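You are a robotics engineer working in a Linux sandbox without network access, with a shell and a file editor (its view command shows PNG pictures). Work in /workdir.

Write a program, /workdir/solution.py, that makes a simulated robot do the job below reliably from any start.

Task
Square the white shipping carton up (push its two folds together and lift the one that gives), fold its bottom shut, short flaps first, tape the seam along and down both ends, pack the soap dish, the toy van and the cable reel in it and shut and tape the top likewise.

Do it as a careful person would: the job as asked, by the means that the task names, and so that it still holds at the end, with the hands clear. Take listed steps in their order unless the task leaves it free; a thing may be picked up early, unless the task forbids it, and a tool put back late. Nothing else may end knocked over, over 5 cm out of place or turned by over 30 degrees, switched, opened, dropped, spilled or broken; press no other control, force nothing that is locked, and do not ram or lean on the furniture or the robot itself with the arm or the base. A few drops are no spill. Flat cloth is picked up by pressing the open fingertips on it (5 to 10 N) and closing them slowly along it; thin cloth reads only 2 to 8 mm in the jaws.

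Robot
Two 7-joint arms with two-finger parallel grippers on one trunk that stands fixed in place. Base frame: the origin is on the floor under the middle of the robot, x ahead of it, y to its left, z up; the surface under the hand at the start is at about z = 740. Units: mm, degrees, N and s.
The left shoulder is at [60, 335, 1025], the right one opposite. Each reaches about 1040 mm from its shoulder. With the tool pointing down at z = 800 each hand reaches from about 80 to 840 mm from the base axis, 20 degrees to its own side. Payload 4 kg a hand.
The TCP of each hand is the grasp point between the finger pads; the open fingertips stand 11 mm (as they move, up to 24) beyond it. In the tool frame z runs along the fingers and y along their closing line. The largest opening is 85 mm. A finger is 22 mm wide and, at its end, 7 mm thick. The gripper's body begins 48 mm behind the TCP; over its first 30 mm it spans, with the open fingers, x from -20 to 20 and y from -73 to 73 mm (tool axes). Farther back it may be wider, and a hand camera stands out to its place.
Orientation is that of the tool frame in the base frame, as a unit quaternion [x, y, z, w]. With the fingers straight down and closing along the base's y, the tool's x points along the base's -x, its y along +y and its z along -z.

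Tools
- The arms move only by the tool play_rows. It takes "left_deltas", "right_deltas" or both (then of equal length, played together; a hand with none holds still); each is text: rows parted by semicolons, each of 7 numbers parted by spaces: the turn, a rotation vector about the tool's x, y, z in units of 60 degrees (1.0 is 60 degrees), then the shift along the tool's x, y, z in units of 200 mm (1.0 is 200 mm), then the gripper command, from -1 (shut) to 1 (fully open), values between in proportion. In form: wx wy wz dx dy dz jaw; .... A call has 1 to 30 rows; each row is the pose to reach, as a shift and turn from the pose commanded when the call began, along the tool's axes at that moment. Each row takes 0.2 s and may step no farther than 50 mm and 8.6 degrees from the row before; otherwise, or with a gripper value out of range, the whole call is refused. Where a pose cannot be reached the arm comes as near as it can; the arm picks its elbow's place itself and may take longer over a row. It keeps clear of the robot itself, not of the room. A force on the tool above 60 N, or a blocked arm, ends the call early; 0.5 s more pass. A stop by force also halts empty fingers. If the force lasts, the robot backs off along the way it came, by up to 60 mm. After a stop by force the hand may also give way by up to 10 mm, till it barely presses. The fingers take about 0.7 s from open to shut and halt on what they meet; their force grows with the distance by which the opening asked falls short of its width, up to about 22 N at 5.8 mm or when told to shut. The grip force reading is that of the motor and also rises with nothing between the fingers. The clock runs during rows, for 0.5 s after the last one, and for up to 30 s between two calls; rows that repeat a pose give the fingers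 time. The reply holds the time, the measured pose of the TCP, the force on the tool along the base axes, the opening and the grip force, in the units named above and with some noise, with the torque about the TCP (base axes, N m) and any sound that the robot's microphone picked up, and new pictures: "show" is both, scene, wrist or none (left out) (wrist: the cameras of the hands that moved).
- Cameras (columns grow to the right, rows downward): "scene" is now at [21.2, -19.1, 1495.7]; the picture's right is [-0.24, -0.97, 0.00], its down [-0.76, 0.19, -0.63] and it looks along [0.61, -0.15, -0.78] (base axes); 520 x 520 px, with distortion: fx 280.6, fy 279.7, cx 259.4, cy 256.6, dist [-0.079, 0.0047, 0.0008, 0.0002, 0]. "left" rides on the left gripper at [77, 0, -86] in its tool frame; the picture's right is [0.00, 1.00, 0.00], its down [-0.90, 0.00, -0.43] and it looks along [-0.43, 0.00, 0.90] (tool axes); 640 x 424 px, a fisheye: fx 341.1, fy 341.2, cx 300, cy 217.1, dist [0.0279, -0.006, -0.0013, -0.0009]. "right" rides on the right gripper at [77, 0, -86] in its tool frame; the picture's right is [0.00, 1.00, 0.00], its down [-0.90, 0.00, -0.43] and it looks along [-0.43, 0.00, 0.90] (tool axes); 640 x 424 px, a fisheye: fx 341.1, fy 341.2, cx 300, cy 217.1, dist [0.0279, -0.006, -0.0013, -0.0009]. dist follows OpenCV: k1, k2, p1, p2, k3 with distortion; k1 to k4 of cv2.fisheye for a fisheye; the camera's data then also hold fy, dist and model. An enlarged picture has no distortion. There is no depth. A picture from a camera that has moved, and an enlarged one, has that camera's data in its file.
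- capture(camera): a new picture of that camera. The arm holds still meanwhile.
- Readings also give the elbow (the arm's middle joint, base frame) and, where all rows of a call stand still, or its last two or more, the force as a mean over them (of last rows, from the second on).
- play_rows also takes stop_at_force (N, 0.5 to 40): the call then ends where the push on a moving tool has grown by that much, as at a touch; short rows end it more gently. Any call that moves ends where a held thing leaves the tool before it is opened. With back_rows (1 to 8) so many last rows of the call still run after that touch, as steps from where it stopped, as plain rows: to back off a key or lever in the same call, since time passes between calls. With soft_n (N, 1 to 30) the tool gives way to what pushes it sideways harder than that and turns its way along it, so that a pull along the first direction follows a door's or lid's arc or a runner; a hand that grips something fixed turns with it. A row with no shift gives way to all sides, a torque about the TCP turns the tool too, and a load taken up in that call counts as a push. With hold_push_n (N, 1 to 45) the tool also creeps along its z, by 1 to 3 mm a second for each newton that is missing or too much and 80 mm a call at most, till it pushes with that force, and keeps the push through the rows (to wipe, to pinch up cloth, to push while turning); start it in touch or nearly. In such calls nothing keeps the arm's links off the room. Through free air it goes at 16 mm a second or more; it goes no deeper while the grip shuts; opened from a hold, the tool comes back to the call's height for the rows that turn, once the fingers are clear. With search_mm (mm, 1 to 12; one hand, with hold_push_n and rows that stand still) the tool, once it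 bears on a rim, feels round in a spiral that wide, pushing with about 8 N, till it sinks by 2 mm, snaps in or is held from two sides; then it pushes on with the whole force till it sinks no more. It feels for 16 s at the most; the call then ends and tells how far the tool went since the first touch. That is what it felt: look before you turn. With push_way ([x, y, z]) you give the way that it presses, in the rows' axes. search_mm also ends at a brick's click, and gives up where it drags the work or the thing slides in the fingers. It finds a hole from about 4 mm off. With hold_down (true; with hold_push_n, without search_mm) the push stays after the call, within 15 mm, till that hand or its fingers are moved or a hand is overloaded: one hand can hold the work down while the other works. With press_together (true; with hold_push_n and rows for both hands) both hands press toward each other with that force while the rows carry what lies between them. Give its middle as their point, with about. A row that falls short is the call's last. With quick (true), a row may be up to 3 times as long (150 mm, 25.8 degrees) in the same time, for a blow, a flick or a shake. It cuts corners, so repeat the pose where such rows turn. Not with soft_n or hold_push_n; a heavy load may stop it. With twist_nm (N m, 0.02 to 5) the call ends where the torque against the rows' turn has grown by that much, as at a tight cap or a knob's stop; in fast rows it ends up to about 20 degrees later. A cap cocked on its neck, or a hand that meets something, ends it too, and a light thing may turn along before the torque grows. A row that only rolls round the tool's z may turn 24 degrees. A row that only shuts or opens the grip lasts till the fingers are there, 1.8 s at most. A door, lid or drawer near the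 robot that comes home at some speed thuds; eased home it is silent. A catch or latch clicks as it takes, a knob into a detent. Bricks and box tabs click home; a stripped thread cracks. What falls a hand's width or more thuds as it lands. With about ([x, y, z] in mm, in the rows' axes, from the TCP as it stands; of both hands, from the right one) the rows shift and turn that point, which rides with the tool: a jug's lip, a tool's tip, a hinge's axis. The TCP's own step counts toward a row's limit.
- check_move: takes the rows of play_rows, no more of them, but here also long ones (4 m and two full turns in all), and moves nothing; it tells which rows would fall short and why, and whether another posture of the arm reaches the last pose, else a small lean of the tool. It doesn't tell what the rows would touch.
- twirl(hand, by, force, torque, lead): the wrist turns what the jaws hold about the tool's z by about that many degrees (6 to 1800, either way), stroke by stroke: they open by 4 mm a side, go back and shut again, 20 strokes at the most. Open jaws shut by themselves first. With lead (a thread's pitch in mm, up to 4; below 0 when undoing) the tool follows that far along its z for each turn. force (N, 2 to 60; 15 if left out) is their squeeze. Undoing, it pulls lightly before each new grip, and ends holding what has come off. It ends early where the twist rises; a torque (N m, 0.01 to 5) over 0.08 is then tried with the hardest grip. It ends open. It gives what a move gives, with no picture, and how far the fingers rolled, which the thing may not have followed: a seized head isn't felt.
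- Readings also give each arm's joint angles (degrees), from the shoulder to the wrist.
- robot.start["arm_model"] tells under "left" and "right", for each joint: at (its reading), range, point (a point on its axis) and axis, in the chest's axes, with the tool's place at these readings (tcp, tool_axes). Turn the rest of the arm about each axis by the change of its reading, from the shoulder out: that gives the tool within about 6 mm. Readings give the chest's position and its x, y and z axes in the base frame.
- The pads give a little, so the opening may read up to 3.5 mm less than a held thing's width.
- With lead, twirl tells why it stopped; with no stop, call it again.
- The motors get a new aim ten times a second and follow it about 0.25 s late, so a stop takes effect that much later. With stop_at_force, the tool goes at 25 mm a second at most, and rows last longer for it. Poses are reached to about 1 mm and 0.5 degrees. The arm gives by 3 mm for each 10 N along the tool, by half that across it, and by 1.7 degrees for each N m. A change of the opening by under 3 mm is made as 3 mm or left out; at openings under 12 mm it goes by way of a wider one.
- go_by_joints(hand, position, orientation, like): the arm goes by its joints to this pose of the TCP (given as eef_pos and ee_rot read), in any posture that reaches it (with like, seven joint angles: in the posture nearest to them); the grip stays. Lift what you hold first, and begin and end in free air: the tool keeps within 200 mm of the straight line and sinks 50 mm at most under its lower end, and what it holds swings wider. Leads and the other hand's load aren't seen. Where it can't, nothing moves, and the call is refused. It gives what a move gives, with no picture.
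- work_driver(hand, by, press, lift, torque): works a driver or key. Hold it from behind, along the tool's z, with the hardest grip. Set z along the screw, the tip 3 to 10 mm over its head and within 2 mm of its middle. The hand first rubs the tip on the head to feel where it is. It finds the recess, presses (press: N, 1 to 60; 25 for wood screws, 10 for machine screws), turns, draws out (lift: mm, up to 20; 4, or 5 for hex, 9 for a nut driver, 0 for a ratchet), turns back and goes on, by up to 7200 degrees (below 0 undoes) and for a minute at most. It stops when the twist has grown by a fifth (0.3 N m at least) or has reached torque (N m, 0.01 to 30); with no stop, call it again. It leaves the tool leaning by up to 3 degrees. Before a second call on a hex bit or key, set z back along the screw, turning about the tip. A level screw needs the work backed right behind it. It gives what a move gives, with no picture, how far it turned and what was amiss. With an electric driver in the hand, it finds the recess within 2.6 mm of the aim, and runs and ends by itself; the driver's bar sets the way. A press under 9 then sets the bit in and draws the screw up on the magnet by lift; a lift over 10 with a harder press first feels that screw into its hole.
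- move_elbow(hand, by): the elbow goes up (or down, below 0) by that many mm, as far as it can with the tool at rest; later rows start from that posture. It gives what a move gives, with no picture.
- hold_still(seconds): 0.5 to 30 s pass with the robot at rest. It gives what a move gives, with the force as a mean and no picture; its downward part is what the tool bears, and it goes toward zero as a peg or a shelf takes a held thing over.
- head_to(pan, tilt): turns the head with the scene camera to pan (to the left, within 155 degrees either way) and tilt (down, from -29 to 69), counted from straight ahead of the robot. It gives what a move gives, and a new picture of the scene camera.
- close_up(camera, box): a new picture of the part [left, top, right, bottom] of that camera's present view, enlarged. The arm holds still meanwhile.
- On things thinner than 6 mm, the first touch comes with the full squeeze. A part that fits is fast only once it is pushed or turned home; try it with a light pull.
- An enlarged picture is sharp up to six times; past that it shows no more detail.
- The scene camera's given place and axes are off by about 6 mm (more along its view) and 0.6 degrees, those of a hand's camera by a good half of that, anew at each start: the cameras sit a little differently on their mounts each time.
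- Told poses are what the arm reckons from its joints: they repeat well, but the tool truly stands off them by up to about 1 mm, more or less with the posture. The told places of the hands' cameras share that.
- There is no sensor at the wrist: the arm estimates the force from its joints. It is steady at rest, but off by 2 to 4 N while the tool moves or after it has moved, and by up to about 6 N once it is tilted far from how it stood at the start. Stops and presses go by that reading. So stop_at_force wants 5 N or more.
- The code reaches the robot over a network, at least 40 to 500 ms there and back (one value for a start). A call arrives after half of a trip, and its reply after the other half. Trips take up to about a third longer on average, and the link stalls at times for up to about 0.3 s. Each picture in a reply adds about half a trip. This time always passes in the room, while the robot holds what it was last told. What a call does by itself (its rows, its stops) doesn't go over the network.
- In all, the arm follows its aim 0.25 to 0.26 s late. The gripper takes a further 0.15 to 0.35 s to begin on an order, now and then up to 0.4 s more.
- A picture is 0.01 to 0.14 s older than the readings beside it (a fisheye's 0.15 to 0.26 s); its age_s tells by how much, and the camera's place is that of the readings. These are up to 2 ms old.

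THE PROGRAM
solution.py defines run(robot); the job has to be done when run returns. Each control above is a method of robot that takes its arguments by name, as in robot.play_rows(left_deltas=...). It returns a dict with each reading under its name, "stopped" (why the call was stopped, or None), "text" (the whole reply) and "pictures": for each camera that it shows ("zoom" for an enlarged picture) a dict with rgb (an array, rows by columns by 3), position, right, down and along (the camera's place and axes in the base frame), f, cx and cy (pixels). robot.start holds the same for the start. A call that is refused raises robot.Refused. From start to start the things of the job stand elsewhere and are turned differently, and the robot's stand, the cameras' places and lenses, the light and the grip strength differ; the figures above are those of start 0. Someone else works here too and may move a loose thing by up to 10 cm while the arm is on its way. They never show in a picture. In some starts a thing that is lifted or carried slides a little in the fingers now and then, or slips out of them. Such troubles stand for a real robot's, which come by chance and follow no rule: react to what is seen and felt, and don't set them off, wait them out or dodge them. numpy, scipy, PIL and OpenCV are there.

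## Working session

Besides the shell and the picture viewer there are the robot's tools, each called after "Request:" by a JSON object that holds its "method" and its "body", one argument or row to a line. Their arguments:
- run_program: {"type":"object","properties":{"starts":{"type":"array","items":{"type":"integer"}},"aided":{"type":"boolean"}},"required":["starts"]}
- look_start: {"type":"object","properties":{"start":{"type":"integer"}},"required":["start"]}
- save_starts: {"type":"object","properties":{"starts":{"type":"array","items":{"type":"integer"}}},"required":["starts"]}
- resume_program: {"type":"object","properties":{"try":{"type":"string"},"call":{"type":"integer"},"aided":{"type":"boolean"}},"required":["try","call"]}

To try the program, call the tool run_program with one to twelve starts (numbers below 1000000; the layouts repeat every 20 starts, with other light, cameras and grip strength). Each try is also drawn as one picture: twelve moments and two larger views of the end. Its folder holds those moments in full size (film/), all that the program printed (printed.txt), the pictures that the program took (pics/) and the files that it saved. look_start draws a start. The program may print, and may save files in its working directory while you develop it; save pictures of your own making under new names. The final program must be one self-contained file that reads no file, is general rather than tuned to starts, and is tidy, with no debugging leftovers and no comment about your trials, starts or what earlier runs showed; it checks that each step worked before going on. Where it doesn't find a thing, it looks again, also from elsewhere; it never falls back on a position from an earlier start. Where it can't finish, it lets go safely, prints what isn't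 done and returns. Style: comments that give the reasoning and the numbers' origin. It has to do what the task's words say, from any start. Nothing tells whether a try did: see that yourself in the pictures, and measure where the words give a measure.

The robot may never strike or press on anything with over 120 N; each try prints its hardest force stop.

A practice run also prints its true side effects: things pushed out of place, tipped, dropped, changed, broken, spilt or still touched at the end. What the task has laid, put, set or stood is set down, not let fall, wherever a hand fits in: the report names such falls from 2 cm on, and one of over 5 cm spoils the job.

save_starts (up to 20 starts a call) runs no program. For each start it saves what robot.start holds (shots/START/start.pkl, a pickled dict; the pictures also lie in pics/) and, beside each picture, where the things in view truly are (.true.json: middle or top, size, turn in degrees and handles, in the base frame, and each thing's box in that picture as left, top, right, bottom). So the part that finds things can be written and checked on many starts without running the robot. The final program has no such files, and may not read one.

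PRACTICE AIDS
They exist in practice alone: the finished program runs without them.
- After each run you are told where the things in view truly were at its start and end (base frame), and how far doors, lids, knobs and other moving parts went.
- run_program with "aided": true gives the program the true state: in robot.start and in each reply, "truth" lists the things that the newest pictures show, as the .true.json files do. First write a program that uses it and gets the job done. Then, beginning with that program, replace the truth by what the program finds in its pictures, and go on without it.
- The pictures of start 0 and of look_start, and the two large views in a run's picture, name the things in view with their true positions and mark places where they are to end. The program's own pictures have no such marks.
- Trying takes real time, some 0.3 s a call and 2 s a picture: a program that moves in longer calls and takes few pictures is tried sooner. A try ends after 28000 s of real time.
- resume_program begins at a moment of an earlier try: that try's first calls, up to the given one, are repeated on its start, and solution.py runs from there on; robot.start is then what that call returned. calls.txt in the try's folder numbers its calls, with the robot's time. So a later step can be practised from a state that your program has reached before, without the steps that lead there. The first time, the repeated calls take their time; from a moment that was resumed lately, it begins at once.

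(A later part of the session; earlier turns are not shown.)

Request:
{"method": "run_program", "body": {
  "starts": [14,15,17,18,19,1,3,4,7,9,10,12],
  "aided": true
}}

```text
start 14: the program ran to its end; ended at 962 s after 491 calls; force stops 0; side effects: none; picture: runs/043_start14/film.png
truly, at the start (base frame, mm): white shipping carton middle [365.0, 279.0, 742.0], turned -85.0 degrees; soap dish middle [513.0, -115.0, 760.0], turned -37.0 degrees; white shipping carton inside top [320.0, 275.0, 813.0], turned -85.0 degrees; toy van middle [462.0, -183.0, 767.0], turned -37.0 degrees; cable reel middle [417.0, -243.0, 764.0], turned -37.0 degrees; blue tape gun middle [440.0, 551.0, 769.0], turned 16.0 degrees; white shipping carton left top flap middle [444.0, 316.0, 748.0], turned to 0.0 degrees (shut 90.0, open 0.0); white shipping carton front top flap middle [451.0, 286.0, 742.0], turned to 0.0 degrees (shut 90.0, open 0.0); white shipping carton left wall middle [362.0, 309.0, 748.0], turned to 2.0 degrees (shut 90.0, open 0.0); picking board middle [462.0, -183.0, 744.0], turned -37.0 degrees; white shipping carton left bottom flap middle [280.0, 301.0, 748.0], turned to 0.0 degrees (shut 90.0, open 0.0); white shipping carton front bottom flap middle [279.0, 271.0, 742.0], turned to 0.0 degrees (shut 90.0, open 0.0); white shipping carton back top flap middle [463.0, 147.0, 751.0], turned to 0.0 degrees (shut 90.0, open 0.0); white shipping carton right wall middle [380.0, 109.0, 744.0], turned to 2.0 degrees (shut 90.0, open 0.0); white shipping carton back wall middle [377.0, 139.0, 751.0], turned to 178.0 degrees (shut 90.0, open 0.0); carton leaflet middle [721.0, 148.0, 873.0], turned -90.0 degrees
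truly, at the end (base frame, mm): white shipping carton middle [464.0, 34.0, 792.0], turned -136.0 degrees; blue tape gun middle [319.0, 521.0, 767.0], turned -45.0 degrees; white shipping carton left top flap middle [460.0, 129.0, 839.0], turned to 90.0 degrees (shut 90.0, open 0.0); white shipping carton back top flap middle [385.0, 108.0, 843.0], turned to 90.3 degrees (shut 90.0, open 0.0); white shipping carton left wall middle [485.0, 155.0, 792.0], turned to 87.8 degrees (shut 90.0, open 0.0); white shipping carton back wall middle [360.0, 134.0, 792.0], turned to 92.2 degrees (shut 90.0, open 0.0)
truly, parts that move: white shipping carton left top flap turns from 90 (shut) to 0 (open) degrees: 0 at the start, 0 to 146.5 on the way, 90 at the end; white shipping carton front top flap turns from 90 (shut) to 0 (open) degrees: 0 at the start, -75.8 to 90.4 on the way, 90.3 at the end; white shipping carton left wall turns from 90 (shut) to 0 (open) degrees: 2 at the start, 2 to 135 on the way, 87.8 at the end; white shipping carton left bottom flap turns from 90 (shut) to 0 (open) degrees: 0 at the start, 0 to 144.6 on the way, 89.7 at the end; white shipping carton front bottom flap turns from 90 (shut) to 0 (open) degrees: 0 at the start, 0 to 90.4 on the way, 90.2 at the end; white shipping carton back top flap turns from 90 (shut) to 0 (open) degrees: 0 at the start, -73.7 to 90.3 on the way, 90.3 at the end; white shipping carton right wall turns from 90 (shut) to 0 (open) degrees: 2 at the start, 2 to 135 on the way, 87.8 at the end; white shipping carton back wall turns from 90 (shut) to 0 (open) degrees: 178 at the start, 45 to 178 on the way, 92.2 at the end
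Trouble: go_by_joints was refused: it found no way there; nothing moved
Trouble: go_by_joints was refused: it found no way there; nothing moved
Trouble: go_by_joints was refused: it found no way there; nothing moved
Trouble: go_by_joints was refused: it found no way there; nothing moved
Trouble: stopped in row 16 (left hand): the held thing left the tool; the commanded pose is now the measured one
FAIL 14 tape the top

start 15: the program ran to its end; ended at 748 s after 403 calls; force stops 0; side effects: order gun is still touched; picture: runs/043_start15/film.png
truly, at the start (base frame, mm): soap dish middle [484.0, -229.0, 760.0], turned 3.0 degrees; white shipping carton inside top [384.0, 131.0, 813.0], turned -89.0 degrees; toy van middle [489.0, -314.0, 767.0], turned 3.0 degrees; cable reel middle [493.0, -389.0, 764.0], turned 3.0 degrees; white shipping carton left top flap middle [510.0, 162.0, 748.0], turned to 0.0 degrees (shut 90.0, open 0.0); white shipping carton front top flap middle [515.0, 132.0, 742.0], turned to 0.0 degrees (shut 90.0, open 0.0); white shipping carton left wall middle [428.0, 161.0, 748.0], turned to 2.0 degrees (shut 90.0, open 0.0); white shipping carton left bottom flap middle [345.0, 160.0, 748.0], turned to 0.0 degrees (shut 90.0, open 0.0); white shipping carton front bottom flap middle [342.0, 130.0, 742.0], turned to 0.0 degrees (shut 90.0, open 0.0); white shipping carton back top flap middle [516.0, -8.0, 751.0], turned to 0.0 degrees (shut 90.0, open 0.0); blue tape gun middle [505.0, 405.0, 769.0], turned 12.0 degrees; white shipping carton back wall middle [430.0, -9.0, 751.0], turned to 178.0 degrees (shut 90.0, open 0.0); white shipping carton back bottom flap middle [344.0, -10.0, 751.0], turned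 to 0.0 degrees (shut 90.0, open 0.0); carton leaflet middle [800.0, 12.0, 873.0], turned -98.0 degrees; picking board middle [489.0, -314.0, 744.0], turned 3.0 degrees
truly, at the end (base frame, mm): white shipping carton middle [465.0, 7.0, 792.0], turned -138.0 degrees; blue tape gun middle [587.0, 401.0, 1382.0], turned -5.0 degrees; picking board middle [489.0, -314.0, 744.0], turned 3.0 degrees
truly, parts that move: white shipping carton left top flap turns from 90 (shut) to 0 (open) degrees: 0 at the start, 0 to 149.3 on the way, 90 at the end; white shipping carton front top flap turns from 90 (shut) to 0 (open) degrees: 0 at the start, -75.4 to 90.4 on the way, 90.3 at the end; white shipping carton left wall turns from 90 (shut) to 0 (open) degrees: 2 at the start, 2 to 135 on the way, 87.2 at the end; white shipping carton left bottom flap turns from 90 (shut) to 0 (open) degrees: 0 at the start, 0 to 146.1 on the way, 89.7 at the end; white shipping carton front bottom flap turns from 90 (shut) to 0 (open) degrees: 0 at the start, 0 to 90.3 on the way, 90.2 at the end; white shipping carton back top flap turns from 90 (shut) to 0 (open) degrees: 0 at the start, -74.5 to 90.3 on the way, 90.3 at the end; white shipping carton back wall turns from 90 (shut) to 0 (open) degrees: 178 at the start, 45 to 178 on the way, 92.8 at the end; white shipping carton back bottom flap turns from 90 (shut) to 0 (open) degrees: 0 at the start, 0 to 90.4 on the way, 90.2 at the end
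Trouble: go_by_joints was refused: it found no way there; nothing moved
Trouble: go_by_joints was refused: it found no way there; nothing moved
Trouble: go_by_joints was refused: it found no way there; nothing moved
Trouble: go_by_joints was refused: it found no way there; nothing moved
Trouble: go_by_joints was refused: it found no way there; nothing moved
FAIL 14 tape the top

start 17: the program ran to its end; ended at 811 s after 409 calls; force stops 0; side effects: none; picture: runs/043_start17/film.png
truly, at the start (base frame, mm): white shipping carton middle [360.0, 245.0, 742.0], turned -90.0 degrees; soap dish middle [473.0, -66.0, 760.0], turned 6.0 degrees; white shipping carton inside top [315.0, 245.0, 813.0], turned -90.0 degrees; toy van middle [482.0, -151.0, 767.0], turned 6.0 degrees; cable reel middle [490.0, -226.0, 764.0], turned 6.0 degrees; blue tape gun middle [451.0, 530.0, 769.0], turned -8.0 degrees; white shipping carton left top flap middle [442.0, 275.0, 748.0], turned to 0.0 degrees (shut 90.0, open 0.0); picking board middle [482.0, -151.0, 744.0], turned 6.0 degrees; white shipping carton front top flap middle [446.0, 245.0, 742.0], turned to 0.0 degrees (shut 90.0, open 0.0); white shipping carton left wall middle [360.0, 275.0, 748.0], turned to 2.0 degrees (shut 90.0, open 0.0); white shipping carton back top flap middle [446.0, 105.0, 751.0], turned to 0.0 degrees (shut 90.0, open 0.0); white shipping carton right wall middle [360.0, 75.0, 744.0], turned to 2.0 degrees (shut 90.0, open 0.0); white shipping carton back wall middle [360.0, 105.0, 751.0], turned to 178.0 degrees (shut 90.0, open 0.0); carton leaflet middle [708.0, 77.0, 873.0], turned -92.0 degrees; white shipping carton left bottom flap middle [278.0, 275.0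, 748.0], turned to 0.0 degrees (shut 90.0, open 0.0); white shipping carton right bottom flap middle [277.0, 75.0, 744.0], turned to -0.0 degrees (shut 90.0, open 0.0)
truly, at the end (base frame, mm): white shipping carton middle [466.0, 67.0, 792.0], turned -133.0 degrees; white shipping carton left top flap middle [458.0, 161.0, 839.0], turned to 90.0 degrees (shut 90.0, open 0.0); white shipping carton back top flap middle [383.0, 136.0, 843.0], turned to 90.3 degrees (shut 90.0, open 0.0); blue tape gun middle [453.0, 533.0, 769.0], turned -7.0 degrees; white shipping carton left wall middle [481.0, 188.0, 792.0], turned to 87.2 degrees (shut 90.0, open 0.0); white shipping carton back wall middle [357.0, 161.0, 792.0], turned to 92.8 degrees (shut 90.0, open 0.0); white shipping carton front top flap middle [440.0, 92.0, 843.0], turned to 90.3 degrees (shut 90.0, open 0.0)
truly, parts that move: white shipping carton left top flap turns from 90 (shut) to 0 (open) degrees: 0 at the start, 0 to 147.1 on the way, 90 at the end; white shipping carton front top flap turns from 90 (shut) to 0 (open) degrees: 0 at the start, -75 to 90.3 on the way, 90.3 at the end; white shipping carton left wall turns from 90 (shut) to 0 (open) degrees: 2 at the start, 2 to 135 on the way, 87.2 at the end; white shipping carton back top flap turns from 90 (shut) to 0 (open) degrees: 0 at the start, -73.6 to 90.3 on the way, 90.3 at the end; white shipping carton right wall turns from 90 (shut) to 0 (open) degrees: 2 at the start, 2 to 135 on the way, 87.2 at the end; white shipping carton back wall turns from 90 (shut) to 0 (open) degrees: 178 at the start, 45 to 178 on the way, 92.8 at the end; white shipping carton left bottom flap turns from 90 (shut) to 0 (open) degrees: 0 at the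 start, 0 to 149.1 on the way, 89.7 at the end; white shipping carton right bottom flap turns from 90 (shut) to 0 (open) degrees: -0 at the start, -0 to 147.2 on the way, 89.7 at the end
END t811

start 18: the program ran to its end; ended at 908 s after 404 calls; force stops 0; side effects: none; picture: runs/043_start18/film.png
truly, at the start (base frame, mm): soap dish middle [522.0, -303.0, 760.0], turned 94.0 degrees; white shipping carton inside top [375.0, 133.0, 813.0], turned -102.0 degrees; toy van middle [607.0, -297.0, 767.0], turned 94.0 degrees; cable reel middle [681.0, -292.0, 764.0], turned 94.0 degrees; picking board middle [607.0, -297.0, 744.0], turned 94.0 degrees; white shipping carton right top flap middle [464.0, -60.0, 744.0], turned to -0.0 degrees (shut 90.0, open 0.0); white shipping carton back top flap middle [474.0, -31.0, 751.0], turned to 0.0 degrees (shut 90.0, open 0.0); white shipping carton right wall middle [383.0, -43.0, 744.0], turned to 2.0 degrees (shut 90.0, open 0.0); white shipping carton back wall middle [389.0, -13.0, 751.0], turned to 178.0 degrees (shut 90.0, open 0.0); white shipping carton left wall middle [425.0, 153.0, 748.0], turned to 2.0 degrees (shut 90.0, open 0.0); white shipping carton left top flap middle [505.0, 136.0, 748.0], turned to 0.0 degrees (shut 90.0, open 0.0); white shipping carton front top flap middle [503.0, 106.0, 742.0], turned to 0.0 degrees (shut 90.0, open 0.0); white shipping carton left bottom flap middle [344.0, 170.0, 748.0], turned to 0.0 degrees (shut 90.0, open 0.0); white shipping carton front bottom flap middle [334.0, 142.0, 742.0], turned to 0.0 degrees (shut 90.0, open 0.0); carton leaflet middle [738.0, 22.0, 873.0], turned -87.0 degrees; white shipping carton right bottom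 flap middle [302.0, -25.0, 744.0], turned to -0.0 degrees (shut 90.0, open 0.0)
truly, at the end (base frame, mm): white shipping carton middle [462.0, 11.0, 792.0], turned -138.0 degrees; blue tape gun middle [482.0, 335.0, 769.0], turned -3.0 degrees; white shipping carton left top flap middle [462.0, 106.0, 839.0], turned to 90.0 degrees (shut 90.0, open 0.0); white shipping carton back top flap middle [386.0, 88.0, 843.0], turned to 90.3 degrees (shut 90.0, open 0.0)
truly, parts that move: white shipping carton right top flap turns from 90 (shut) to 0 (open) degrees: -0 at the start, -0 to 146.8 on the way, 90.1 at the end; white shipping carton back top flap turns from 90 (shut) to 0 (open) degrees: 0 at the start, -73.1 to 90.3 on the way, 90.3 at the end; white shipping carton right wall turns from 90 (shut) to 0 (open) degrees: 2 at the start, 2 to 135 on the way, 87.9 at the end; white shipping carton back wall turns from 90 (shut) to 0 (open) degrees: 178 at the start, 45 to 178 on the way, 92.1 at the end; white shipping carton left wall turns from 90 (shut) to 0 (open) degrees: 2 at the start, 2 to 135 on the way, 87.9 at the end; white shipping carton left top flap turns from 90 (shut) to 0 (open) degrees: 0 at the start, 0 to 148.5 on the way, 90 at the end; white shipping carton front top flap turns from 90 (shut) to 0 (open) degrees: 0 at the start, -76 to 90.3 on the way, 90.3 at the end; white shipping carton left bottom flap turns from 90 (shut) to 0 (open) degrees: 0 at the start, 0 to 146.5 on the way, 89.7 at the end
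END t907

start 19: the program ran to its end; ended at 407 s after 194 calls; force stops 0; side effects: none; picture: runs/043_start19/film.png
truly, at the start (base frame, mm): soap dish middle [510.0, -323.0, 760.0], turned -102.0 degrees; white shipping carton inside top [324.0, 112.0, 813.0], turned -86.0 degrees; toy van middle [427.0, -305.0, 767.0], turned -102.0 degrees; cable reel middle [353.0, -290.0, 764.0], turned -102.0 degrees; white shipping carton left top flap middle [449.0, 152.0, 748.0], turned to 0.0 degrees (shut 90.0, open 0.0); white shipping carton front top flap middle [455.0, 122.0, 742.0], turned to 0.0 degrees (shut 90.0, open 0.0); white shipping carton back top flap middle [466.0, -18.0, 751.0], turned to 0.0 degrees (shut 90.0, open 0.0); carton leaflet middle [752.0, -8.0, 873.0], turned -70.0 degrees; white shipping carton left wall middle [367.0, 145.0, 748.0], turned to 2.0 degrees (shut 90.0, open 0.0); white shipping carton right top flap middle [464.0, -48.0, 744.0], turned to -0.0 degrees (shut 90.0, open 0.0); white shipping carton back wall middle [379.0, -24.0, 751.0], turned to 178.0 degrees (shut 90.0, open 0.0); picking board middle [427.0, -305.0, 744.0], turned -102.0 degrees; white shipping carton right wall middle [382.0, -54.0, 744.0], turned to 2.0 degrees (shut 90.0, open 0.0); white shipping carton left bottom flap middle [284.0, 139.0, 748.0], turned to 0.0 degrees (shut 90.0, open 0.0); white shipping carton front bottom flap middle [283.0, 109.0, 742.0], turned to 0.0 degrees (shut 90.0, open 0.0); white shipping carton back bottom flap middle [293.0, -31.0, 751.0], turned to 0.0 degrees (shut 90.0, open 0.0)
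truly, at the end (base frame, mm): white shipping carton middle [354.0, 115.0, 861.0], turned -137.0 degrees; soap dish middle [510.0, -323.0, 760.0], turned -102.0 degrees; white shipping carton inside top [403.0, 62.0, 906.0], turned -137.0 degrees; toy van middle [427.0, -305.0, 767.0], turned -102.0 degrees; cable reel middle [353.0, -290.0, 764.0], turned -102.0 degrees; white shipping carton front bottom flap middle [373.0, 94.0, 934.0], turned to 52.1 degrees (shut 90.0, open 0.0); white shipping carton left bottom flap middle [448.0, 106.0, 909.0], turned to 88.7 degrees (shut 90.0, open 0.0); white shipping carton left wall middle [475.0, 129.0, 861.0], turned to 87.2 degrees (shut 90.0, open 0.0); picking board middle [427.0, -305.0, 744.0], turned -102.0 degrees; blue tape gun middle [252.0, 262.0, 767.0], turned 131.0 degrees; white shipping carton back bottom flap middle [428.0, 25.0, 934.0], turned to 51.2 degrees (shut 90.0, open 0.0); white shipping carton right bottom flap middle [353.0, 14.0, 908.0], turned to 90.1 degrees (shut 90.0, open 0.0)
truly, parts that move: white shipping carton left top flap turns from 90 (shut) to 0 (open) degrees: 0 at the start, 0 to 0 on the way, -0 at the end; white shipping carton front top flap turns from 90 (shut) to 0 (open) degrees: 0 at the start, 0 to 1.5 on the way, 1.2 at the end; white shipping carton back top flap turns from 90 (shut) to 0 (open) degrees: 0 at the start, -0.1 to 1.2 on the way, 0.7 at the end; white shipping carton left wall turns from 90 (shut) to 0 (open) degrees: 2 at the start, 2 to 135 on the way, 87.2 at the end; white shipping carton right top flap turns from 90 (shut) to 0 (open) degrees: -0 at the start, -0 to -0 on the way, 0 at the end; white shipping carton back wall turns from 90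 (shut) to 0 (open) degrees: 178 at the start, 45 to 178 on the way, 92.8 at the end; white shipping carton right wall turns from 90 (shut) to 0 (open) degrees: 2 at the start, 2 to 135 on the way, 87.2 at the end; white shipping carton left bottom flap turns from 90 (shut) to 0 (open) degrees: 0 at the start, 0 to 145.3 on the way, 88.7 at the end
Trouble: stopped in row 8 (left hand): the held thing left the tool; the commanded pose is now the measured one
Trouble: the tape gun is not to be seen
Trouble: the tape gun is not to be seen
Trouble: the tape gun is not to be seen
Trouble: the tape gun is not to be seen
FAIL 5 tape the bottom

start 1: the program ran to its end; ended at 1020 s after 522 calls; force stops 0; side effects: order gun is still touched; picture: runs/043_start1/film.png
truly, at the start (base frame, mm): soap dish middle [546.0, -284.0, 760.0], turned -121.0 degrees; white shipping carton inside top [341.0, 153.0, 813.0], turned -91.0 degrees; toy van middle [473.0, -240.0, 767.0], turned -121.0 degrees; cable reel middle [409.0, -201.0, 764.0], turned -121.0 degrees; picking board middle [473.0, -240.0, 744.0], turned -121.0 degrees; white shipping carton left top flap middle [469.0, 181.0, 748.0], turned to 0.0 degrees (shut 90.0, open 0.0); white shipping carton front top flap middle [472.0, 150.0, 742.0], turned to 0.0 degrees (shut 90.0, open 0.0); white shipping carton left wall middle [386.0, 182.0, 748.0], turned to 2.0 degrees (shut 90.0, open 0.0); white shipping carton right top flap middle [464.0, -20.0, 744.0], turned to -0.0 degrees (shut 90.0, open 0.0); white shipping carton back top flap middle [469.0, 10.0, 751.0], turned to 0.0 degrees (shut 90.0, open 0.0); blue tape gun middle [447.0, 438.0, 769.0], turned -6.0 degrees;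 white shipping carton right wall middle [382.0, -18.0, 744.0], turned to 2.0 degrees (shut 90.0, open 0.0); white shipping carton left bottom flap middle [304.0, 184.0, 748.0], turned to 0.0 degrees (shut 90.0, open 0.0); white shipping carton back wall middle [382.0, 12.0, 751.0], turned to 178.0 degrees (shut 90.0, open 0.0); carton leaflet middle [765.0, 146.0, 873.0], turned -83.0 degrees; white shipping carton front bottom flap middle [299.0, 154.0, 742.0], turned to 0.0 degrees (shut 90.0, open 0.0)
truly, at the end (base frame, mm): white shipping carton middle [463.0, 12.0, 792.0], turned -138.0 degrees; blue tape gun middle [625.0, 397.0, 1542.0], turned 1.0 degrees; picking board middle [473.0, -240.0, 744.0], turned -121.0 degrees
truly, parts that move: white shipping carton left top flap turns from 90 (shut) to 0 (open) degrees: 0 at the start, 0 to 149.4 on the way, 90 at the end; white shipping carton front top flap turns from 90 (shut) to 0 (open) degrees: 0 at the start, -75.9 to 90.4 on the way, 90.3 at the end; white shipping carton left wall turns from 90 (shut) to 0 (open) degrees: 2 at the start, 2 to 135 on the way, 87.2 at the end; white shipping carton right top flap turns from 90 (shut) to 0 (open) degrees: -0 at the start, -0 to 145.5 on the way, 90.1 at the end; white shipping carton back top flap turns from 90 (shut) to 0 (open) degrees: 0 at the start, -73.9 to 90.3 on the way, 90.3 at the end; white shipping carton right wall turns from 90 (shut) to 0 (open) degrees: 2 at the start, 2 to 135 on the way, 87.2 at the end; white shipping carton left bottom flap turns from 90 (shut) to 0 (open) degrees: 0 at the start, 0 to 147.7 on the way, 89.7 at the end; white shipping carton back wall turns from 90 (shut) to 0 (open) degrees: 178 at the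 start, 45 to 178 on the way, 92.8 at the end
Trouble: the toy van was not caught
Trouble: go_by_joints was refused: it found no way there; nothing moved
Trouble: go_by_joints was refused: it found no way there; nothing moved
Trouble: go_by_joints was refused: it found no way there; nothing moved
Trouble: go_by_joints was refused: it found no way there; nothing moved
Trouble: go_by_joints was refused: it found no way there; nothing moved
FAIL 14 tape the top

start 3: the program ran to its end; ended at 370 s after 193 calls; force stops 0; side effects: none; picture: runs/043_start3/film.png
truly, at the start (base frame, mm): soap dish middle [691.0, -145.0, 760.0], turned -97.0 degrees; white shipping carton inside top [376.0, 271.0, 813.0], turned -89.0 degrees; toy van middle [607.0, -135.0, 767.0], turned -97.0 degrees; cable reel middle [533.0, -126.0, 764.0], turned -97.0 degrees; blue tape gun middle [471.0, 474.0, 769.0], turned 6.0 degrees; white shipping carton left wall middle [420.0, 302.0, 748.0], turned to 2.0 degrees (shut 90.0, open 0.0); white shipping carton left top flap middle [502.0, 303.0, 748.0], turned to 0.0 degrees (shut 90.0, open 0.0); white shipping carton front top flap middle [507.0, 273.0, 742.0], turned to 0.0 degrees (shut 90.0, open 0.0); white shipping carton left bottom flap middle [338.0, 300.0, 748.0], turned to 0.0 degrees (shut 90.0, open 0.0); white shipping carton front bottom flap middle [334.0, 270.0, 742.0], turned to 0.0 degrees (shut 90.0, open 0.0); white shipping carton back wall middle [423.0, 132.0, 751.0], turned to 178.0 degrees (shut 90.0, open 0.0); white shipping carton back top flap middle [510.0, 133.0, 751.0], turned to 0.0 degrees (shut 90.0, open 0.0); white shipping carton back bottom flap middle [337.0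, 130.0, 751.0], turned to 0.0 degrees (shut 90.0, open 0.0); white shipping carton right wall middle [424.0, 101.0, 744.0], turned to 2.0 degrees (shut 90.0, open 0.0); white shipping carton right top flap middle [506.0, 103.0, 744.0], turned to -0.0 degrees (shut 90.0, open 0.0); white shipping carton right bottom flap middle [341.0, 100.0, 744.0], turned to -0.0 degrees (shut 90.0, open 0.0)
truly, at the end (base frame, mm): white shipping carton middle [355.0, 141.0, 861.0], turned -135.0 degrees; soap dish middle [691.0, -145.0, 760.0], turned -97.0 degrees; white shipping carton inside top [406.0, 90.0, 906.0], turned -135.0 degrees; toy van middle [607.0, -135.0, 767.0], turned -97.0 degrees; cable reel middle [533.0, -126.0, 764.0], turned -97.0 degrees; white shipping carton front bottom flap middle [375.0, 121.0, 934.0], turned to 52.0 degrees (shut 90.0, open 0.0); white shipping carton left bottom flap middle [449.0, 136.0, 909.0], turned to 88.7 degrees (shut 90.0, open 0.0); blue tape gun middle [322.0, 428.0, 782.0], turned 33.0 degrees; white shipping carton left wall middle [476.0, 160.0, 861.0], turned to 87.3 degrees (shut 90.0, open 0.0); white shipping carton back bottom flap middle [433.0, 54.0, 935.0], turned to 50.6 degrees (shut 90.0, open 0.0); white shipping carton right bottom flap middle [358.0, 40.0, 907.0], turned to 92.7 degrees (shut 90.0, open 0.0); white shipping carton left top flap middle [476.0, 160.0, 779.0], turned to 0.0 degrees (shut 90.0, open 0.0)
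truly, parts that move: white shipping carton left wall turns from 90 (shut) to 0 (open) degrees: 2 at the start, 2 to 135 on the way, 87.3 at the end; white shipping carton left top flap turns from 90 (shut) to 0 (open) degrees: 0 at the start, 0 to 0 on the way, 0 at the end; white shipping carton front top flap turns from 90 (shut) to 0 (open) degrees: 0 at the start, 0 to 0.8 on the way, 0.8 at the end; white shipping carton left bottom flap turns from 90 (shut) to 0 (open) degrees: 0 at the start, 0 to 145.1 on the way, 88.7 at the end; white shipping carton front bottom flap turns from 90 (shut) to 0 (open) degrees: 0 at the start, 0 to 88.9 on the way, 52 at the end; white shipping carton back wall turns from 90 (shut) to 0 (open) degrees: 178 at the start, 45 to 178 on the way, 92.7 at the end; white shipping carton back top flap turns from 90 (shut) to 0 (open) degrees: 0 at the start, -0.1 to 1.9 on the way, 1.2 at the end; white shipping carton back bottom flap turns from 90 (shut) to 0 (open) degrees: 0 at the start, 0 to 86.8 on the way, 50.6 at the end
Trouble: stopped in row 10 (left hand): the held thing left the tool; the commanded pose is now the measured one
Trouble: the tape gun is not to be seen
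Trouble: the tape gun is not to be seen
Trouble: the tape gun is not to be seen
Trouble: the tape gun is not to be seen
FAIL 5 tape the bottom

start 4: the program ran to its end; ended at 895 s after 426 calls; force stops 0; side effects: order gun is still touched; picture: runs/043_start4/film.png
truly, at the start (base frame, mm): soap dish middle [461.0, -168.0, 760.0], turned 7.0 degrees; white shipping carton inside top [296.0, 180.0, 813.0], turned -90.0 degrees; toy van middle [470.0, -252.0, 767.0], turned 7.0 degrees; cable reel middle [479.0, -327.0, 764.0], turned 7.0 degrees; white shipping carton left top flap middle [423.0, 211.0, 748.0], turned to 0.0 degrees (shut 90.0, open 0.0); white shipping carton front top flap middle [427.0, 181.0, 742.0], turned to 0.0 degrees (shut 90.0, open 0.0); white shipping carton left wall middle [341.0, 211.0, 748.0], turned to 2.0 degrees (shut 90.0, open 0.0); carton leaflet middle [692.0, 93.0, 873.0], turned -92.0 degrees; blue tape gun middle [434.0, 423.0, 769.0], turned -14.0 degrees; picking board middle [470.0, -252.0, 744.0], turned 7.0 degrees; white shipping carton back top flap middle [428.0, 41.0, 751.0], turned to 0.0 degrees (shut 90.0, open 0.0); white shipping carton right top flap middle [425.0, 11.0, 744.0], turned to -0.0 degrees (shut 90.0, open 0.0); white shipping carton left bottom flap middle [258.0, 210.0, 748.0], turned to 0.0 degrees (shut 90.0, open 0.0); white shipping carton back wall middle [342.0, 41.0, 751.0], turned to 178.0 degrees (shut 90.0, open 0.0); white shipping carton front bottom flap middle [255.0, 180.0, 742.0], turned to 0.0 degrees (shut 90.0, open 0.0); white shipping carton right wall middle [342.0, 10.0, 744.0], turned to 2.0 degrees (shut 90.0, open 0.0)
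truly, at the end (base frame, mm): white shipping carton middle [454.0, 8.0, 792.0], turned -137.0 degrees; blue tape gun middle [585.0, 407.0, 1383.0], turned -2.0 degrees; picking board middle [470.0, -252.0, 744.0], turned 7.0 degrees
truly, parts that move: white shipping carton left top flap turns from 90 (shut) to 0 (open) degrees: 0 at the start, 0 to 148.6 on the way, 90 at the end; white shipping carton front top flap turns from 90 (shut) to 0 (open) degrees: 0 at the start, -75.2 to 90.3 on the way, 90.3 at the end; white shipping carton left wall turns from 90 (shut) to 0 (open) degrees: 2 at the start, 2 to 135 on the way, 88.1 at the end; white shipping carton back top flap turns from 90 (shut) to 0 (open) degrees: 0 at the start, -72.5 to 90.3 on the way, 90.3 at the end; white shipping carton right top flap turns from 90 (shut) to 0 (open) degrees: -0 at the start, -0 to 145.9 on the way, 90 at the end; white shipping carton left bottom flap turns from 90 (shut) to 0 (open) degrees: 0 at the start, 0 to 151.6 on the way, 89.7 at the end; white shipping carton back wall turns from 90 (shut) to 0 (open) degrees: 178 at the start, 45 to 178 on the way, 91.9 at the end; white shipping carton front bottom flap turns from 90 (shut) to 0 (open) degrees: 0 at the start, 0 to 90.4 on the way, 90.2 at the end
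Trouble: go_by_joints was refused: it found no way there; nothing moved
Trouble: go_by_joints was refused: it found no way there; nothing moved
Trouble: go_by_joints was refused: it found no way there; nothing moved
Trouble: go_by_joints was refused: it found no way there; nothing moved
Trouble: go_by_joints was refused: it found no way there; nothing moved
FAIL 14 tape the top

start 7: the program ran to its end; ended at 1158 s after 659 calls; force stops 0; side effects: none; picture: runs/043_start7/film.png
truly, at the start (base frame, mm): soap dish middle [660.0, -284.0, 760.0], turned -122.0 degrees; white shipping carton inside top [370.0, 229.0, 813.0], turned -97.0 degrees; toy van middle [588.0, -240.0, 767.0], turned -122.0 degrees; cable reel middle [524.0, -200.0, 764.0], turned -122.0 degrees; white shipping carton left top flap middle [500.0, 243.0, 748.0], turned to 0.0 degrees (shut 90.0, open 0.0); white shipping carton front top flap middle [500.0, 212.0, 742.0], turned to 0.0 degrees (shut 90.0, open 0.0); white shipping carton left wall middle [418.0, 253.0, 748.0], turned to 2.0 degrees (shut 90.0, open 0.0); white shipping carton left bottom flap middle [337.0, 263.0, 748.0], turned to 0.0 degrees (shut 90.0, open 0.0); white shipping carton back top flap middle [483.0, 74.0, 751.0], turned to 0.0 degrees (shut 90.0, open 0.0); carton leaflet middle [729.0, 163.0, 873.0], turned -89.0 degrees; white shipping carton front bottom flap middle [329.0, 234.0, 742.0], turned to 0.0 degrees (shut 90.0, open 0.0); white shipping carton back wall middle [397.0, 84.0, 751.0], turned to 178.0 degrees (shut 90.0, open 0.0); white shipping carton right wall middle [394.0, 54.0, 744.0], turned to 2.0 degrees (shut 90.0, open 0.0); white shipping carton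 back bottom flap middle [312.0, 95.0, 751.0], turned to 0.0 degrees (shut 90.0, open 0.0); white shipping carton right bottom flap middle [312.0, 65.0, 744.0], turned to -0.0 degrees (shut 90.0, open 0.0); blue tape gun middle [492.0, 495.0, 769.0], turned 9.0 degrees
truly, at the end (base frame, mm): white shipping carton middle [461.0, 9.0, 792.0], turned -137.0 degrees; toy van middle [423.0, 51.0, 762.0], turned 135.0 degrees; blue tape gun middle [358.0, 389.0, 767.0], turned 87.0 degrees; white shipping carton back top flap middle [375.0, 92.0, 869.0], turned to 42.4 degrees (shut 90.0, open 0.0); white shipping carton left top flap middle [460.0, 103.0, 840.0], turned to 88.5 degrees (shut 90.0, open 0.0)
truly, parts that move: white shipping carton left top flap turns from 90 (shut) to 0 (open) degrees: 0 at the start, -1.4 to 146 on the way, 88.5 at the end; white shipping carton front top flap turns from 90 (shut) to 0 (open) degrees: 0 at the start, -76.6 to 90.4 on the way, 47.1 at the end; white shipping carton left wall turns from 90 (shut) to 0 (open) degrees: 2 at the start, 2 to 135 on the way, 87.4 at the end; white shipping carton left bottom flap turns from 90 (shut) to 0 (open) degrees: 0 at the start, 0 to 147.4 on the way, 89.7 at the end; white shipping carton back top flap turns from 90 (shut) to 0 (open) degrees: 0 at the start, -73.2 to 90.4 on the way, 42.4 at the end; white shipping carton front bottom flap turns from 90 (shut) to 0 (open) degrees: 0 at the start, 0 to 90.4 on the way, 90 at the end; white shipping carton back wall turns from 90 (shut) to 0 (open) degrees: 178 at the start, 45 to 178 on the way, 92.6 at the end; white shipping carton right wall turns from 90 (shut) to 0 (open) degrees: 2 at the start, 2 to 135 on the way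, 87.4 at the end
Trouble: something is in the cable reel's way
Trouble: the flaps do not lie flat under the hand
Trouble: stopped in row 5 (left hand): the held thing left the tool; the commanded pose is now the measured one
Trouble: the tape gun is not to be seen
Trouble: the tape gun is not to be seen
Trouble: the tape gun does not stay in one place
FAIL 14 tape the top

start 9: the program ran to its end; ended at 1086 s after 575 calls; force stops 0; side effects: order gun is still touched; picture: runs/043_start9/film.png
truly, at the start (base frame, mm): soap dish middle [558.0, -192.0, 760.0], turned 10.0 degrees; white shipping carton inside top [342.0, 162.0, 813.0], turned -79.0 degrees; toy van middle [572.0, -276.0, 767.0], turned 10.0 degrees; cable reel middle [585.0, -350.0, 764.0], turned 10.0 degrees; white shipping carton left top flap middle [461.0, 217.0, 748.0], turned to 0.0 degrees (shut 90.0, open 0.0); white shipping carton front top flap middle [471.0, 188.0, 742.0], turned to 0.0 degrees (shut 90.0, open 0.0); picking board middle [572.0, -276.0, 744.0], turned 10.0 degrees; white shipping carton left wall middle [380.0, 201.0, 748.0], turned to 2.0 degrees (shut 90.0, open 0.0); blue tape gun middle [474.0, 425.0, 769.0], turned -3.0 degrees; white shipping carton left bottom flap middle [299.0, 185.0, 748.0], turned to 0.0 degrees (shut 90.0, open 0.0); white shipping carton back top flap middle [498.0, 51.0, 751.0], turned to 0.0 degrees (shut 90.0, open 0.0); white shipping carton front bottom flap middle [301.0, 154.0, 742.0], turned to 0.0 degrees (shut 90.0, open 0.0); white shipping carton right top flap middle [500.0, 20.0, 744.0], turned to -0.0 degrees (shut 90.0, open 0.0); white shipping carton right wall middle [419.0, 4.0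, 744.0], turned to 2.0 degrees (shut 90.0, open 0.0); white shipping carton back wall middle [413.0, 34.0, 751.0], turned to 178.0 degrees (shut 90.0, open 0.0); white shipping carton right bottom flap middle [338.0, -12.0, 744.0], turned to -0.0 degrees (shut 90.0, open 0.0)
truly, at the end (base frame, mm): white shipping carton middle [463.0, 14.0, 792.0], turned -138.0 degrees; blue tape gun middle [641.0, 382.0, 1562.0], turned 0.0 degrees
truly, parts that move: white shipping carton left top flap turns from 90 (shut) to 0 (open) degrees: 0 at the start, 0 to 147.8 on the way, 90 at the end; white shipping carton front top flap turns from 90 (shut) to 0 (open) degrees: 0 at the start, -74.9 to 90.4 on the way, 90.3 at the end; white shipping carton left wall turns from 90 (shut) to 0 (open) degrees: 2 at the start, 2 to 135 on the way, 87.3 at the end; white shipping carton left bottom flap turns from 90 (shut) to 0 (open) degrees: 0 at the start, 0 to 148.2 on the way, 89.7 at the end; white shipping carton back top flap turns from 90 (shut) to 0 (open) degrees: 0 at the start, -74.1 to 90.3 on the way, 90.3 at the end; white shipping carton front bottom flap turns from 90 (shut) to 0 (open) degrees: 0 at the start, 0 to 90.3 on the way, 90.2 at the end; white shipping carton right top flap turns from 90 (shut) to 0 (open) degrees: -0 at the start, -0 to 146.8 on the way, 90.1 at the end; white shipping carton right wall turns from 90 (shut) to 0 (open) degrees: 2 at the start, 2 to 135 on the way, 87.3 at the end
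Trouble: go_by_joints was refused: it found no way there; nothing moved
Trouble: go_by_joints was refused: it found no way there; nothing moved
Trouble: go_by_joints was refused: it found no way there; nothing moved
Trouble: go_by_joints was refused: it found no way there; nothing moved
Trouble: go_by_joints was refused: it found no way there; nothing moved
FAIL 14 tape the top

start 10: the program ran to its end; ended at 1021 s after 505 calls; force stops 0; side effects: order gun is still touched; picture: runs/043_start10/film.png
truly, at the start (base frame, mm): soap dish middle [473.0, -321.0, 760.0], turned 70.0 degrees; white shipping carton inside top [370.0, 29.0, 813.0], turned -88.0 degrees; toy van middle [553.0, -350.0, 767.0], turned 70.0 degrees; cable reel middle [624.0, -375.0, 764.0], turned 70.0 degrees; white shipping carton left top flap middle [496.0, 63.0, 748.0], turned to 0.0 degrees (shut 90.0, open 0.0); white shipping carton front top flap middle [501.0, 33.0, 742.0], turned to 0.0 degrees (shut 90.0, open 0.0); white shipping carton left wall middle [413.0, 61.0, 748.0], turned to 2.0 degrees (shut 90.0, open 0.0); carton leaflet middle [786.0, 23.0, 873.0], turned -89.0 degrees; picking board middle [553.0, -350.0, 744.0], turned 70.0 degrees; white shipping carton back top flap middle [505.0, -107.0, 751.0], turned to 0.0 degrees (shut 90.0, open 0.0); white shipping carton right wall middle [419.0, -140.0, 744.0], turned to 2.0 degrees (shut 90.0, open 0.0); white shipping carton left bottom flap middle [331.0, 58.0, 748.0], turned to 0.0 degrees (shut 90.0, open 0.0); blue tape gun middle [456.0, 313.0, 769.0], turned -23.0 degrees; white shipping carton back wall middle [418.0, -109.0, 751.0], turned to 178.0 degrees (shut 90.0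, open 0.0); white shipping carton front bottom flap middle [328.0, 28.0, 742.0], turned to 0.0 degrees (shut 90.0, open 0.0); white shipping carton right bottom flap middle [337.0, -142.0, 744.0], turned to -0.0 degrees (shut 90.0, open 0.0)
truly, at the end (base frame, mm): white shipping carton middle [462.0, 12.0, 792.0], turned -138.0 degrees; blue tape gun middle [605.0, 386.0, 1535.0], turned 1.0 degrees; picking board middle [553.0, -350.0, 744.0], turned 70.0 degrees
truly, parts that move: white shipping carton left top flap turns from 90 (shut) to 0 (open) degrees: 0 at the start, 0 to 149.3 on the way, 90 at the end; white shipping carton front top flap turns from 90 (shut) to 0 (open) degrees: 0 at the start, -75.5 to 90.4 on the way, 90.3 at the end; white shipping carton left wall turns from 90 (shut) to 0 (open) degrees: 2 at the start, 2 to 135 on the way, 87.4 at the end; white shipping carton back top flap turns from 90 (shut) to 0 (open) degrees: 0 at the start, -73.3 to 90.3 on the way, 90.3 at the end; white shipping carton right wall turns from 90 (shut) to 0 (open) degrees: 2 at the start, 2 to 135 on the way, 87.4 at the end; white shipping carton left bottom flap turns from 90 (shut) to 0 (open) degrees: 0 at the start, 0 to 148.2 on the way, 89.7 at the end; white shipping carton back wall turns from 90 (shut) to 0 (open) degrees: 178 at the start, 45 to 178 on the way, 92.6 at the end; white shipping carton front bottom flap turns from 90 (shut) to 0 (open) degrees: 0 at the start, 0 to 90.3 on the way, 90.2 at the end
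Trouble: go_by_joints was refused: it found no way there; nothing moved
Trouble: go_by_joints was refused: it found no way there; nothing moved
Trouble: go_by_joints was refused: it found no way there; nothing moved
Trouble: go_by_joints was refused: it found no way there; nothing moved
Trouble: go_by_joints was refused: it found no way there; nothing moved
FAIL 14 tape the top

start 12: the program ran to its end; ended at 944 s after 476 calls; force stops 0; side effects: order gun is still touched; picture: runs/043_start12/film.png
truly, at the start (base frame, mm): white shipping carton middle [370.0, 267.0, 742.0], turned -97.0 degrees; soap dish middle [433.0, -96.0, 760.0], turned -8.0 degrees; white shipping carton inside top [326.0, 272.0, 813.0], turned -97.0 degrees; toy van middle [420.0, -180.0, 767.0], turned -8.0 degrees; cable reel middle [410.0, -254.0, 764.0], turned -8.0 degrees; blue tape gun middle [417.0, 470.0, 769.0], turned 5.0 degrees; white shipping carton left top flap middle [456.0, 287.0, 748.0], turned to 0.0 degrees (shut 90.0, open 0.0); white shipping carton left wall middle [374.0, 297.0, 748.0], turned to 2.0 degrees (shut 90.0, open 0.0); white shipping carton front top flap middle [456.0, 257.0, 742.0], turned to 0.0 degrees (shut 90.0, open 0.0); picking board middle [420.0, -180.0, 744.0], turned -8.0 degrees; carton leaflet middle [712.0, 254.0, 873.0], turned -91.0 degrees; white shipping carton left bottom flap middle [292.0, 307.0, 748.0], turned to 0.0 degrees (shut 90.0, open 0.0); white shipping carton back top flap middle [439.0, 118.0, 751.0], turned to 0.0 degrees (shut 90.0, open 0.0); white shipping carton front bottom flap middle [284.0, 277.0, 742.0], turned to 0.0 degrees (shut 90.0, open 0.0); white shipping carton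 right wall middle [350.0, 98.0, 744.0], turned to 2.0 degrees (shut 90.0, open 0.0); white shipping carton back wall middle [353.0, 128.0, 751.0], turned to 178.0 degrees (shut 90.0, open 0.0)
truly, at the end (base frame, mm): white shipping carton middle [464.0, 42.0, 792.0], turned -135.0 degrees; blue tape gun middle [500.0, 413.0, 1520.0], turned 4.0 degrees
truly, parts that move: white shipping carton left top flap turns from 90 (shut) to 0 (open) degrees: 0 at the start, -1 to 148.3 on the way, 90.1 at the end; white shipping carton left wall turns from 90 (shut) to 0 (open) degrees: 2 at the start, 2 to 135 on the way, 87.2 at the end; white shipping carton front top flap turns from 90 (shut) to 0 (open) degrees: 0 at the start, -75.2 to 90.4 on the way, 90.3 at the end; white shipping carton left bottom flap turns from 90 (shut) to 0 (open) degrees: 0 at the start, 0 to 150.5 on the way, 89.7 at the end; white shipping carton back top flap turns from 90 (shut) to 0 (open) degrees: 0 at the start, -74.2 to 90.3 on the way, 90.3 at the end; white shipping carton front bottom flap turns from 90 (shut) to 0 (open) degrees: 0 at the start, 0 to 90.3 on the way, 90.1 at the end; white shipping carton right wall turns from 90 (shut) to 0 (open) degrees: 2 at the start, 2 to 135 on the way, 87.2 at the end; white shipping carton back wall turns from 90 (shut) to 0 (open) degrees: 178 at the start, 45 to 178 on the way, 92.8 at the end
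Trouble: the soap dish was not caught
Trouble: something is in the cable reel's way
Trouble: go_by_joints was refused: it found no way there; nothing moved
Trouble: go_by_joints was refused: it found no way there; nothing moved
Trouble: go_by_joints was refused: it found no way there; nothing moved
Trouble: go_by_joints was refused: it found no way there; nothing moved
Trouble: go_by_joints was refused: it found no way there; nothing moved
FAIL 14 tape the top
```

```bash
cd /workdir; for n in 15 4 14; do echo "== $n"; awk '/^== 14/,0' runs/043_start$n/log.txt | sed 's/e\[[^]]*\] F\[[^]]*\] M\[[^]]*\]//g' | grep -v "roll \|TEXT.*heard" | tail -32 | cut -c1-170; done
```

```text
== 15
368 t713 travel | R p[390 -391 1150]  w70 q[-36 6 -29 82 4 95 0]
369 t714 unwind | L p[566 194 1230]  w22 q[-33 15 -25 82 129 -73 -124]
370 t717 JOINTS left [708 263 1367] [-33 13 -25 82 104 -40 -100]
!! TROUBLE 370 put_back:1079 unwind:553 go_by_joints was refused: it found no way there; nothing moved
371 t718 grip | L p[708 262 1367]  w22 q[-33 13 -25 82 104 -40 -100]
373 t720 retreat | L p[674 283 1372]  w22 q[-37 9 -24 86 102 -46 -99] | R p[391 -390 1190]  w70 q[-34 7 -29 74 4 103 -0]
374 t722 travel | R p[389 -391 1150]  w70 q[-35 6 -29 82 4 95 0]
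375 t722 unwind | L p[674 283 1372]  w22 q[-37 9 -24 86 102 -45 -99]
376 t725 JOINTS left [721 407 1432] [-35 8 -22 85 83 -18 -80]
!! TROUBLE 376 put_back:1079 unwind:553 go_by_joints was refused: it found no way there; nothing moved
377 t726 grip | L p[721 407 1431]  w22 q[-35 8 -22 85 82 -18 -79]
379 t729 retreat | L p[681 411 1430]  w22 q[-38 3 -20 91 80 -23 -79] | R p[391 -390 1190]  w70 q[-38 7 -33 74 5 103 -1]
380 t730 travel | R p[390 -391 1151]  w70 q[-38 6 -32 82 4 95 -0]
381 t731 unwind | L p[681 410 1431]  w22 q[-38 3 -20 91 80 -23 -80]
!! TROUBLE 381 put_back:1079 unwind:553 go_by_joints was refused: it found no way there; nothing moved
382 t732 grip | L p[681 410 1431]  w22 q[-38 3 -20 91 80 -23 -80]
384 t734 retreat | L p[641 414 1430]  w22 q[-40 -2 -17 96 81 -28 -81] | R p[391 -390 1191]  w70 q[-37 7 -32 74 4 102 -1]
385 t736 travel | R p[390 -391 1151]  w70 q[-38 6 -32 82 4 95 0]
386 t736 unwind | L p[642 413 1430]  w22 q[-40 -2 -17 96 81 -28 -81]
!! TROUBLE 386 put_back:1079 unwind:553 go_by_joints was refused: it found no way there; nothing moved
387 t737 grip | L p[642 413 1430]  w22 q[-40 -2 -17 96 81 -28 -81]
389 t740 retreat | L p[601 417 1430]  w22 q[-42 -7 -14 100 82 -34 -84] | R p[391 -390 1190]  w70 q[-36 7 -31 74 4 102 -0]
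390 t741 travel | R p[389 -391 1150]  w70 q[-37 6 -31 82 4 95 0]
391 t742 unwind | L p[601 417 1430]  w22 q[-42 -8 -14 100 82 -34 -84]
!! TROUBLE 391 put_back:1079 unwind:553 go_by_joints was refused: it found no way there; nothing moved
FAIL 14 tape the top

393 t743 grip | L p[601 417 1430]  w22 q[-42 -8 -14 100 82 -34 -84]
395 t746 retreat | L p[561 420 1429]  w22 q[-48 -12 -12 104 84 -41 -87] | R p[391 -390 1190]  w70 q[-36 7 -31 74 4 102 -0]
396 t747 travel | R p[389 -391 1150]  w70 q[-36 6 -30 82 4 95 0]
397 t748 unwind | L p[561 420 1429]  w22 q[-47 -12 -12 104 84 -41 -87]
!! TROUBLE 397 put_back:1079 unwind:553 go_by_joints was refused: it found no way there; nothing moved
== 4
391 t851 travel | R p[387 -392 1150]  w70 q[-28 5 -20 83 2 95 1]
392 t853 unwind | L p[559 198 1228]  w22 q[-16 12 -2 84 124 -77 -122]
393 t856 JOINTS left [705 270 1365] [-19 11 -6 83 100 -43 -98]
!! TROUBLE 393 put_back:1079 unwind:553 go_by_joints was refused: it found no way there; nothing moved
394 t857 grip | L p[704 269 1365]  w22 q[-19 11 -6 84 99 -43 -97]
396 t860 retreat | L p[670 290 1371]  w22 q[-22 7 -5 87 99 -48 -96] | R p[389 -390 1189]  w70 q[-27 6 -20 75 3 102 1]
397 t861 travel | R p[387 -391 1150]  w70 q[-27 5 -19 83 2 95 1]
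398 t862 unwind | L p[670 290 1371]  w22 q[-22 7 -5 87 99 -48 -96]
399 t865 JOINTS left [716 414 1430] [-24 7 -9 86 80 -20 -78]
!! TROUBLE 399 put_back:1079 unwind:553 go_by_joints was refused: it found no way there; nothing moved
400 t867 grip | L p[716 414 1431]  w22 q[-24 7 -9 86 80 -20 -77]
402 t870 retreat | L p[676 417 1430]  w22 q[-26 2 -7 92 79 -23 -77] | R p[389 -391 1190]  w70 q[-26 6 -19 74 3 102 1]
403 t871 travel | R p[387 -391 1150]  w70 q[-27 5 -19 83 2 95 2]
404 t872 unwind | L p[676 417 1431]  w22 q[-26 2 -7 92 79 -23 -77]
!! TROUBLE 404 put_back:1079 unwind:553 go_by_joints was refused: it found no way there; nothing moved
405 t874 grip | L p[676 417 1431]  w22 q[-26 2 -7 92 79 -23 -77]
407 t877 retreat | L p[636 420 1429]  w22 q[-28 -3 -5 97 80 -27 -79] | R p[389 -391 1190]  w70 q[-26 6 -18 74 3 102 1]
408 t878 travel | R p[387 -391 1150]  w70 q[-26 5 -18 83 2 95 2]
409 t879 unwind | L p[637 420 1430]  w22 q[-28 -3 -5 97 80 -27 -79]
!! TROUBLE 409 put_back:1079 unwind:553 go_by_joints was refused: it found no way there; nothing moved
410 t881 grip | L p[637 420 1430]  w22 q[-28 -3 -5 97 80 -27 -79]
412 t884 retreat | L p[596 422 1430]  w22 q[-30 -8 -3 101 83 -31 -82] | R p[389 -391 1190]  w70 q[-31 6 -25 74 4 102 0]
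413 t885 travel | R p[387 -391 1150]  w70 q[-31 5 -24 82 3 95 1]
414 t886 unwind | L p[596 422 1430]  w22 q[-30 -8 -3 101 83 -31 -81]
!! TROUBLE 414 put_back:1079 unwind:553 go_by_joints was refused: it found no way there; nothing moved
FAIL 14 tape the top

416 t888 grip | L p[596 422 1430]  w22 q[-30 -8 -3 101 83 -31 -81]
418 t891 retreat | L p[556 425 1429]  w22 q[-31 -13 0 105 86 -35 -84] | R p[389 -390 1190]  w70 q[-30 6 -24 74 3 102 0]
419 t893 travel | R p[387 -391 1150]  w70 q[-31 5 -24 82 3 95 1]
420 t894 unwind | L p[557 425 1429]  w22 q[-31 -13 0 105 86 -35 -84]
!! TROUBLE 420 put_back:1079 unwind:553 go_by_joints was refused: it found no way there; nothing moved
== 14
448 t895 hold_down | R p[359 32 862]  w62 q[24 41 -44 96 34 56 -36]
450 t900 lay_strip | L p[614 271 962]  w22 q[-42 56 -30 85 130 -69 -116]
459 t911 cut | L p[588 246 948]  w22 q[-43 51 -32 96 128 -59 -104]
460 t912 cut | L p[572 231 964]  w22 q[-44 45 -36 103 126 -51 -98]
461 t914 lay_strip | L p[565 223 1108]  w22 q[-46 23 -38 100 128 -56 -107]
462 t916 lay_strip | R p[360 31 944]  w70 q[20 36 -49 89 28 68 -31]
463 t919 travel | R p[389 -391 1151]  w70 q[-36 6 -29 82 4 95 0]
464 t920 unwind | L p[565 224 1230]  w22 q[-46 16 -37 83 132 -71 -124]
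465 t923 JOINTS left [705 293 1362] [-46 15 -38 83 108 -37 -101]
!! TROUBLE 465 put_back:1079 unwind:553 go_by_joints was refused: it found no way there; nothing moved
466 t924 grip | L p[705 293 1362]  w22 q[-46 15 -38 83 108 -37 -101]
468 t927 retreat | L p[670 312 1368]  w22 q[-52 10 -37 86 104 -44 -99] | R p[391 -391 1191]  w70 q[-34 6 -29 74 4 102 0]
469 t928 travel | R p[389 -391 1151]  w70 q[-35 6 -28 82 4 95 0]
470 t929 unwind | L p[670 312 1368]  w22 q[-52 10 -37 86 104 -44 -99]
471 t933 JOINTS left [715 464 1425] [-47 9 -34 85 81 -10 -77]
!! TROUBLE 471 put_back:1079 unwind:553 go_by_joints was refused: it found no way there; nothing moved
472 t934 grip | L p[715 464 1425]  w22 q[-47 9 -34 85 81 -10 -77]
474 t937 retreat | L p[675 461 1425]  w22 q[-51 3 -32 91 81 -15 -80] | R p[391 -391 1191]  w70 q[-38 7 -34 74 5 102 -1]
475 t938 travel | R p[389 -391 1151]  w70 q[-39 6 -33 82 4 95 -0]
476 t939 unwind | L p[675 461 1425]  w22 q[-51 3 -32 91 81 -15 -80]
477 t941 JOINTS left [651 564 1393] [-46 4 -30 88 60 12 -58]
478 t944 JOINTS left [590 591 1290] [-45 5 -33 86 42 40 -40]
479 t946 JOINTS left [500 520 1187] [-44 5 -35 84 24 68 -20]
480 t949 JOINTS left [390 391 1152] [-38 6 -32 82 4 95 0]
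!! TROUBLE 481 put_back:1080 travel:580 go:1512 go:522 stopped in row 16 (left hand): the held thing left the tool; the commanded pose is now the measured one
481 t952 travel | L p[429 482 1171]  w0 q[-33 13 -14 69 4 99 -107]
FAIL 14 tape the top

483 t954 grip | L p[429 482 1171]  w0 q[-33 13 -14 69 4 99 -107]
485 t956 retreat | L p[430 482 1210]  w0 q[-32 15 -14 60 4 107 -107] | R p[391 -391 1191]  w70 q[-37 7 -33 74 5 102 -1]
486 t958 travel | R p[389 -391 1151]  w70 q[-38 6 -32 82 4 95 -0]
487 t962 travel | L p[389 391 1150]  w0 q[-35 6 -28 82 3 95 1]
```

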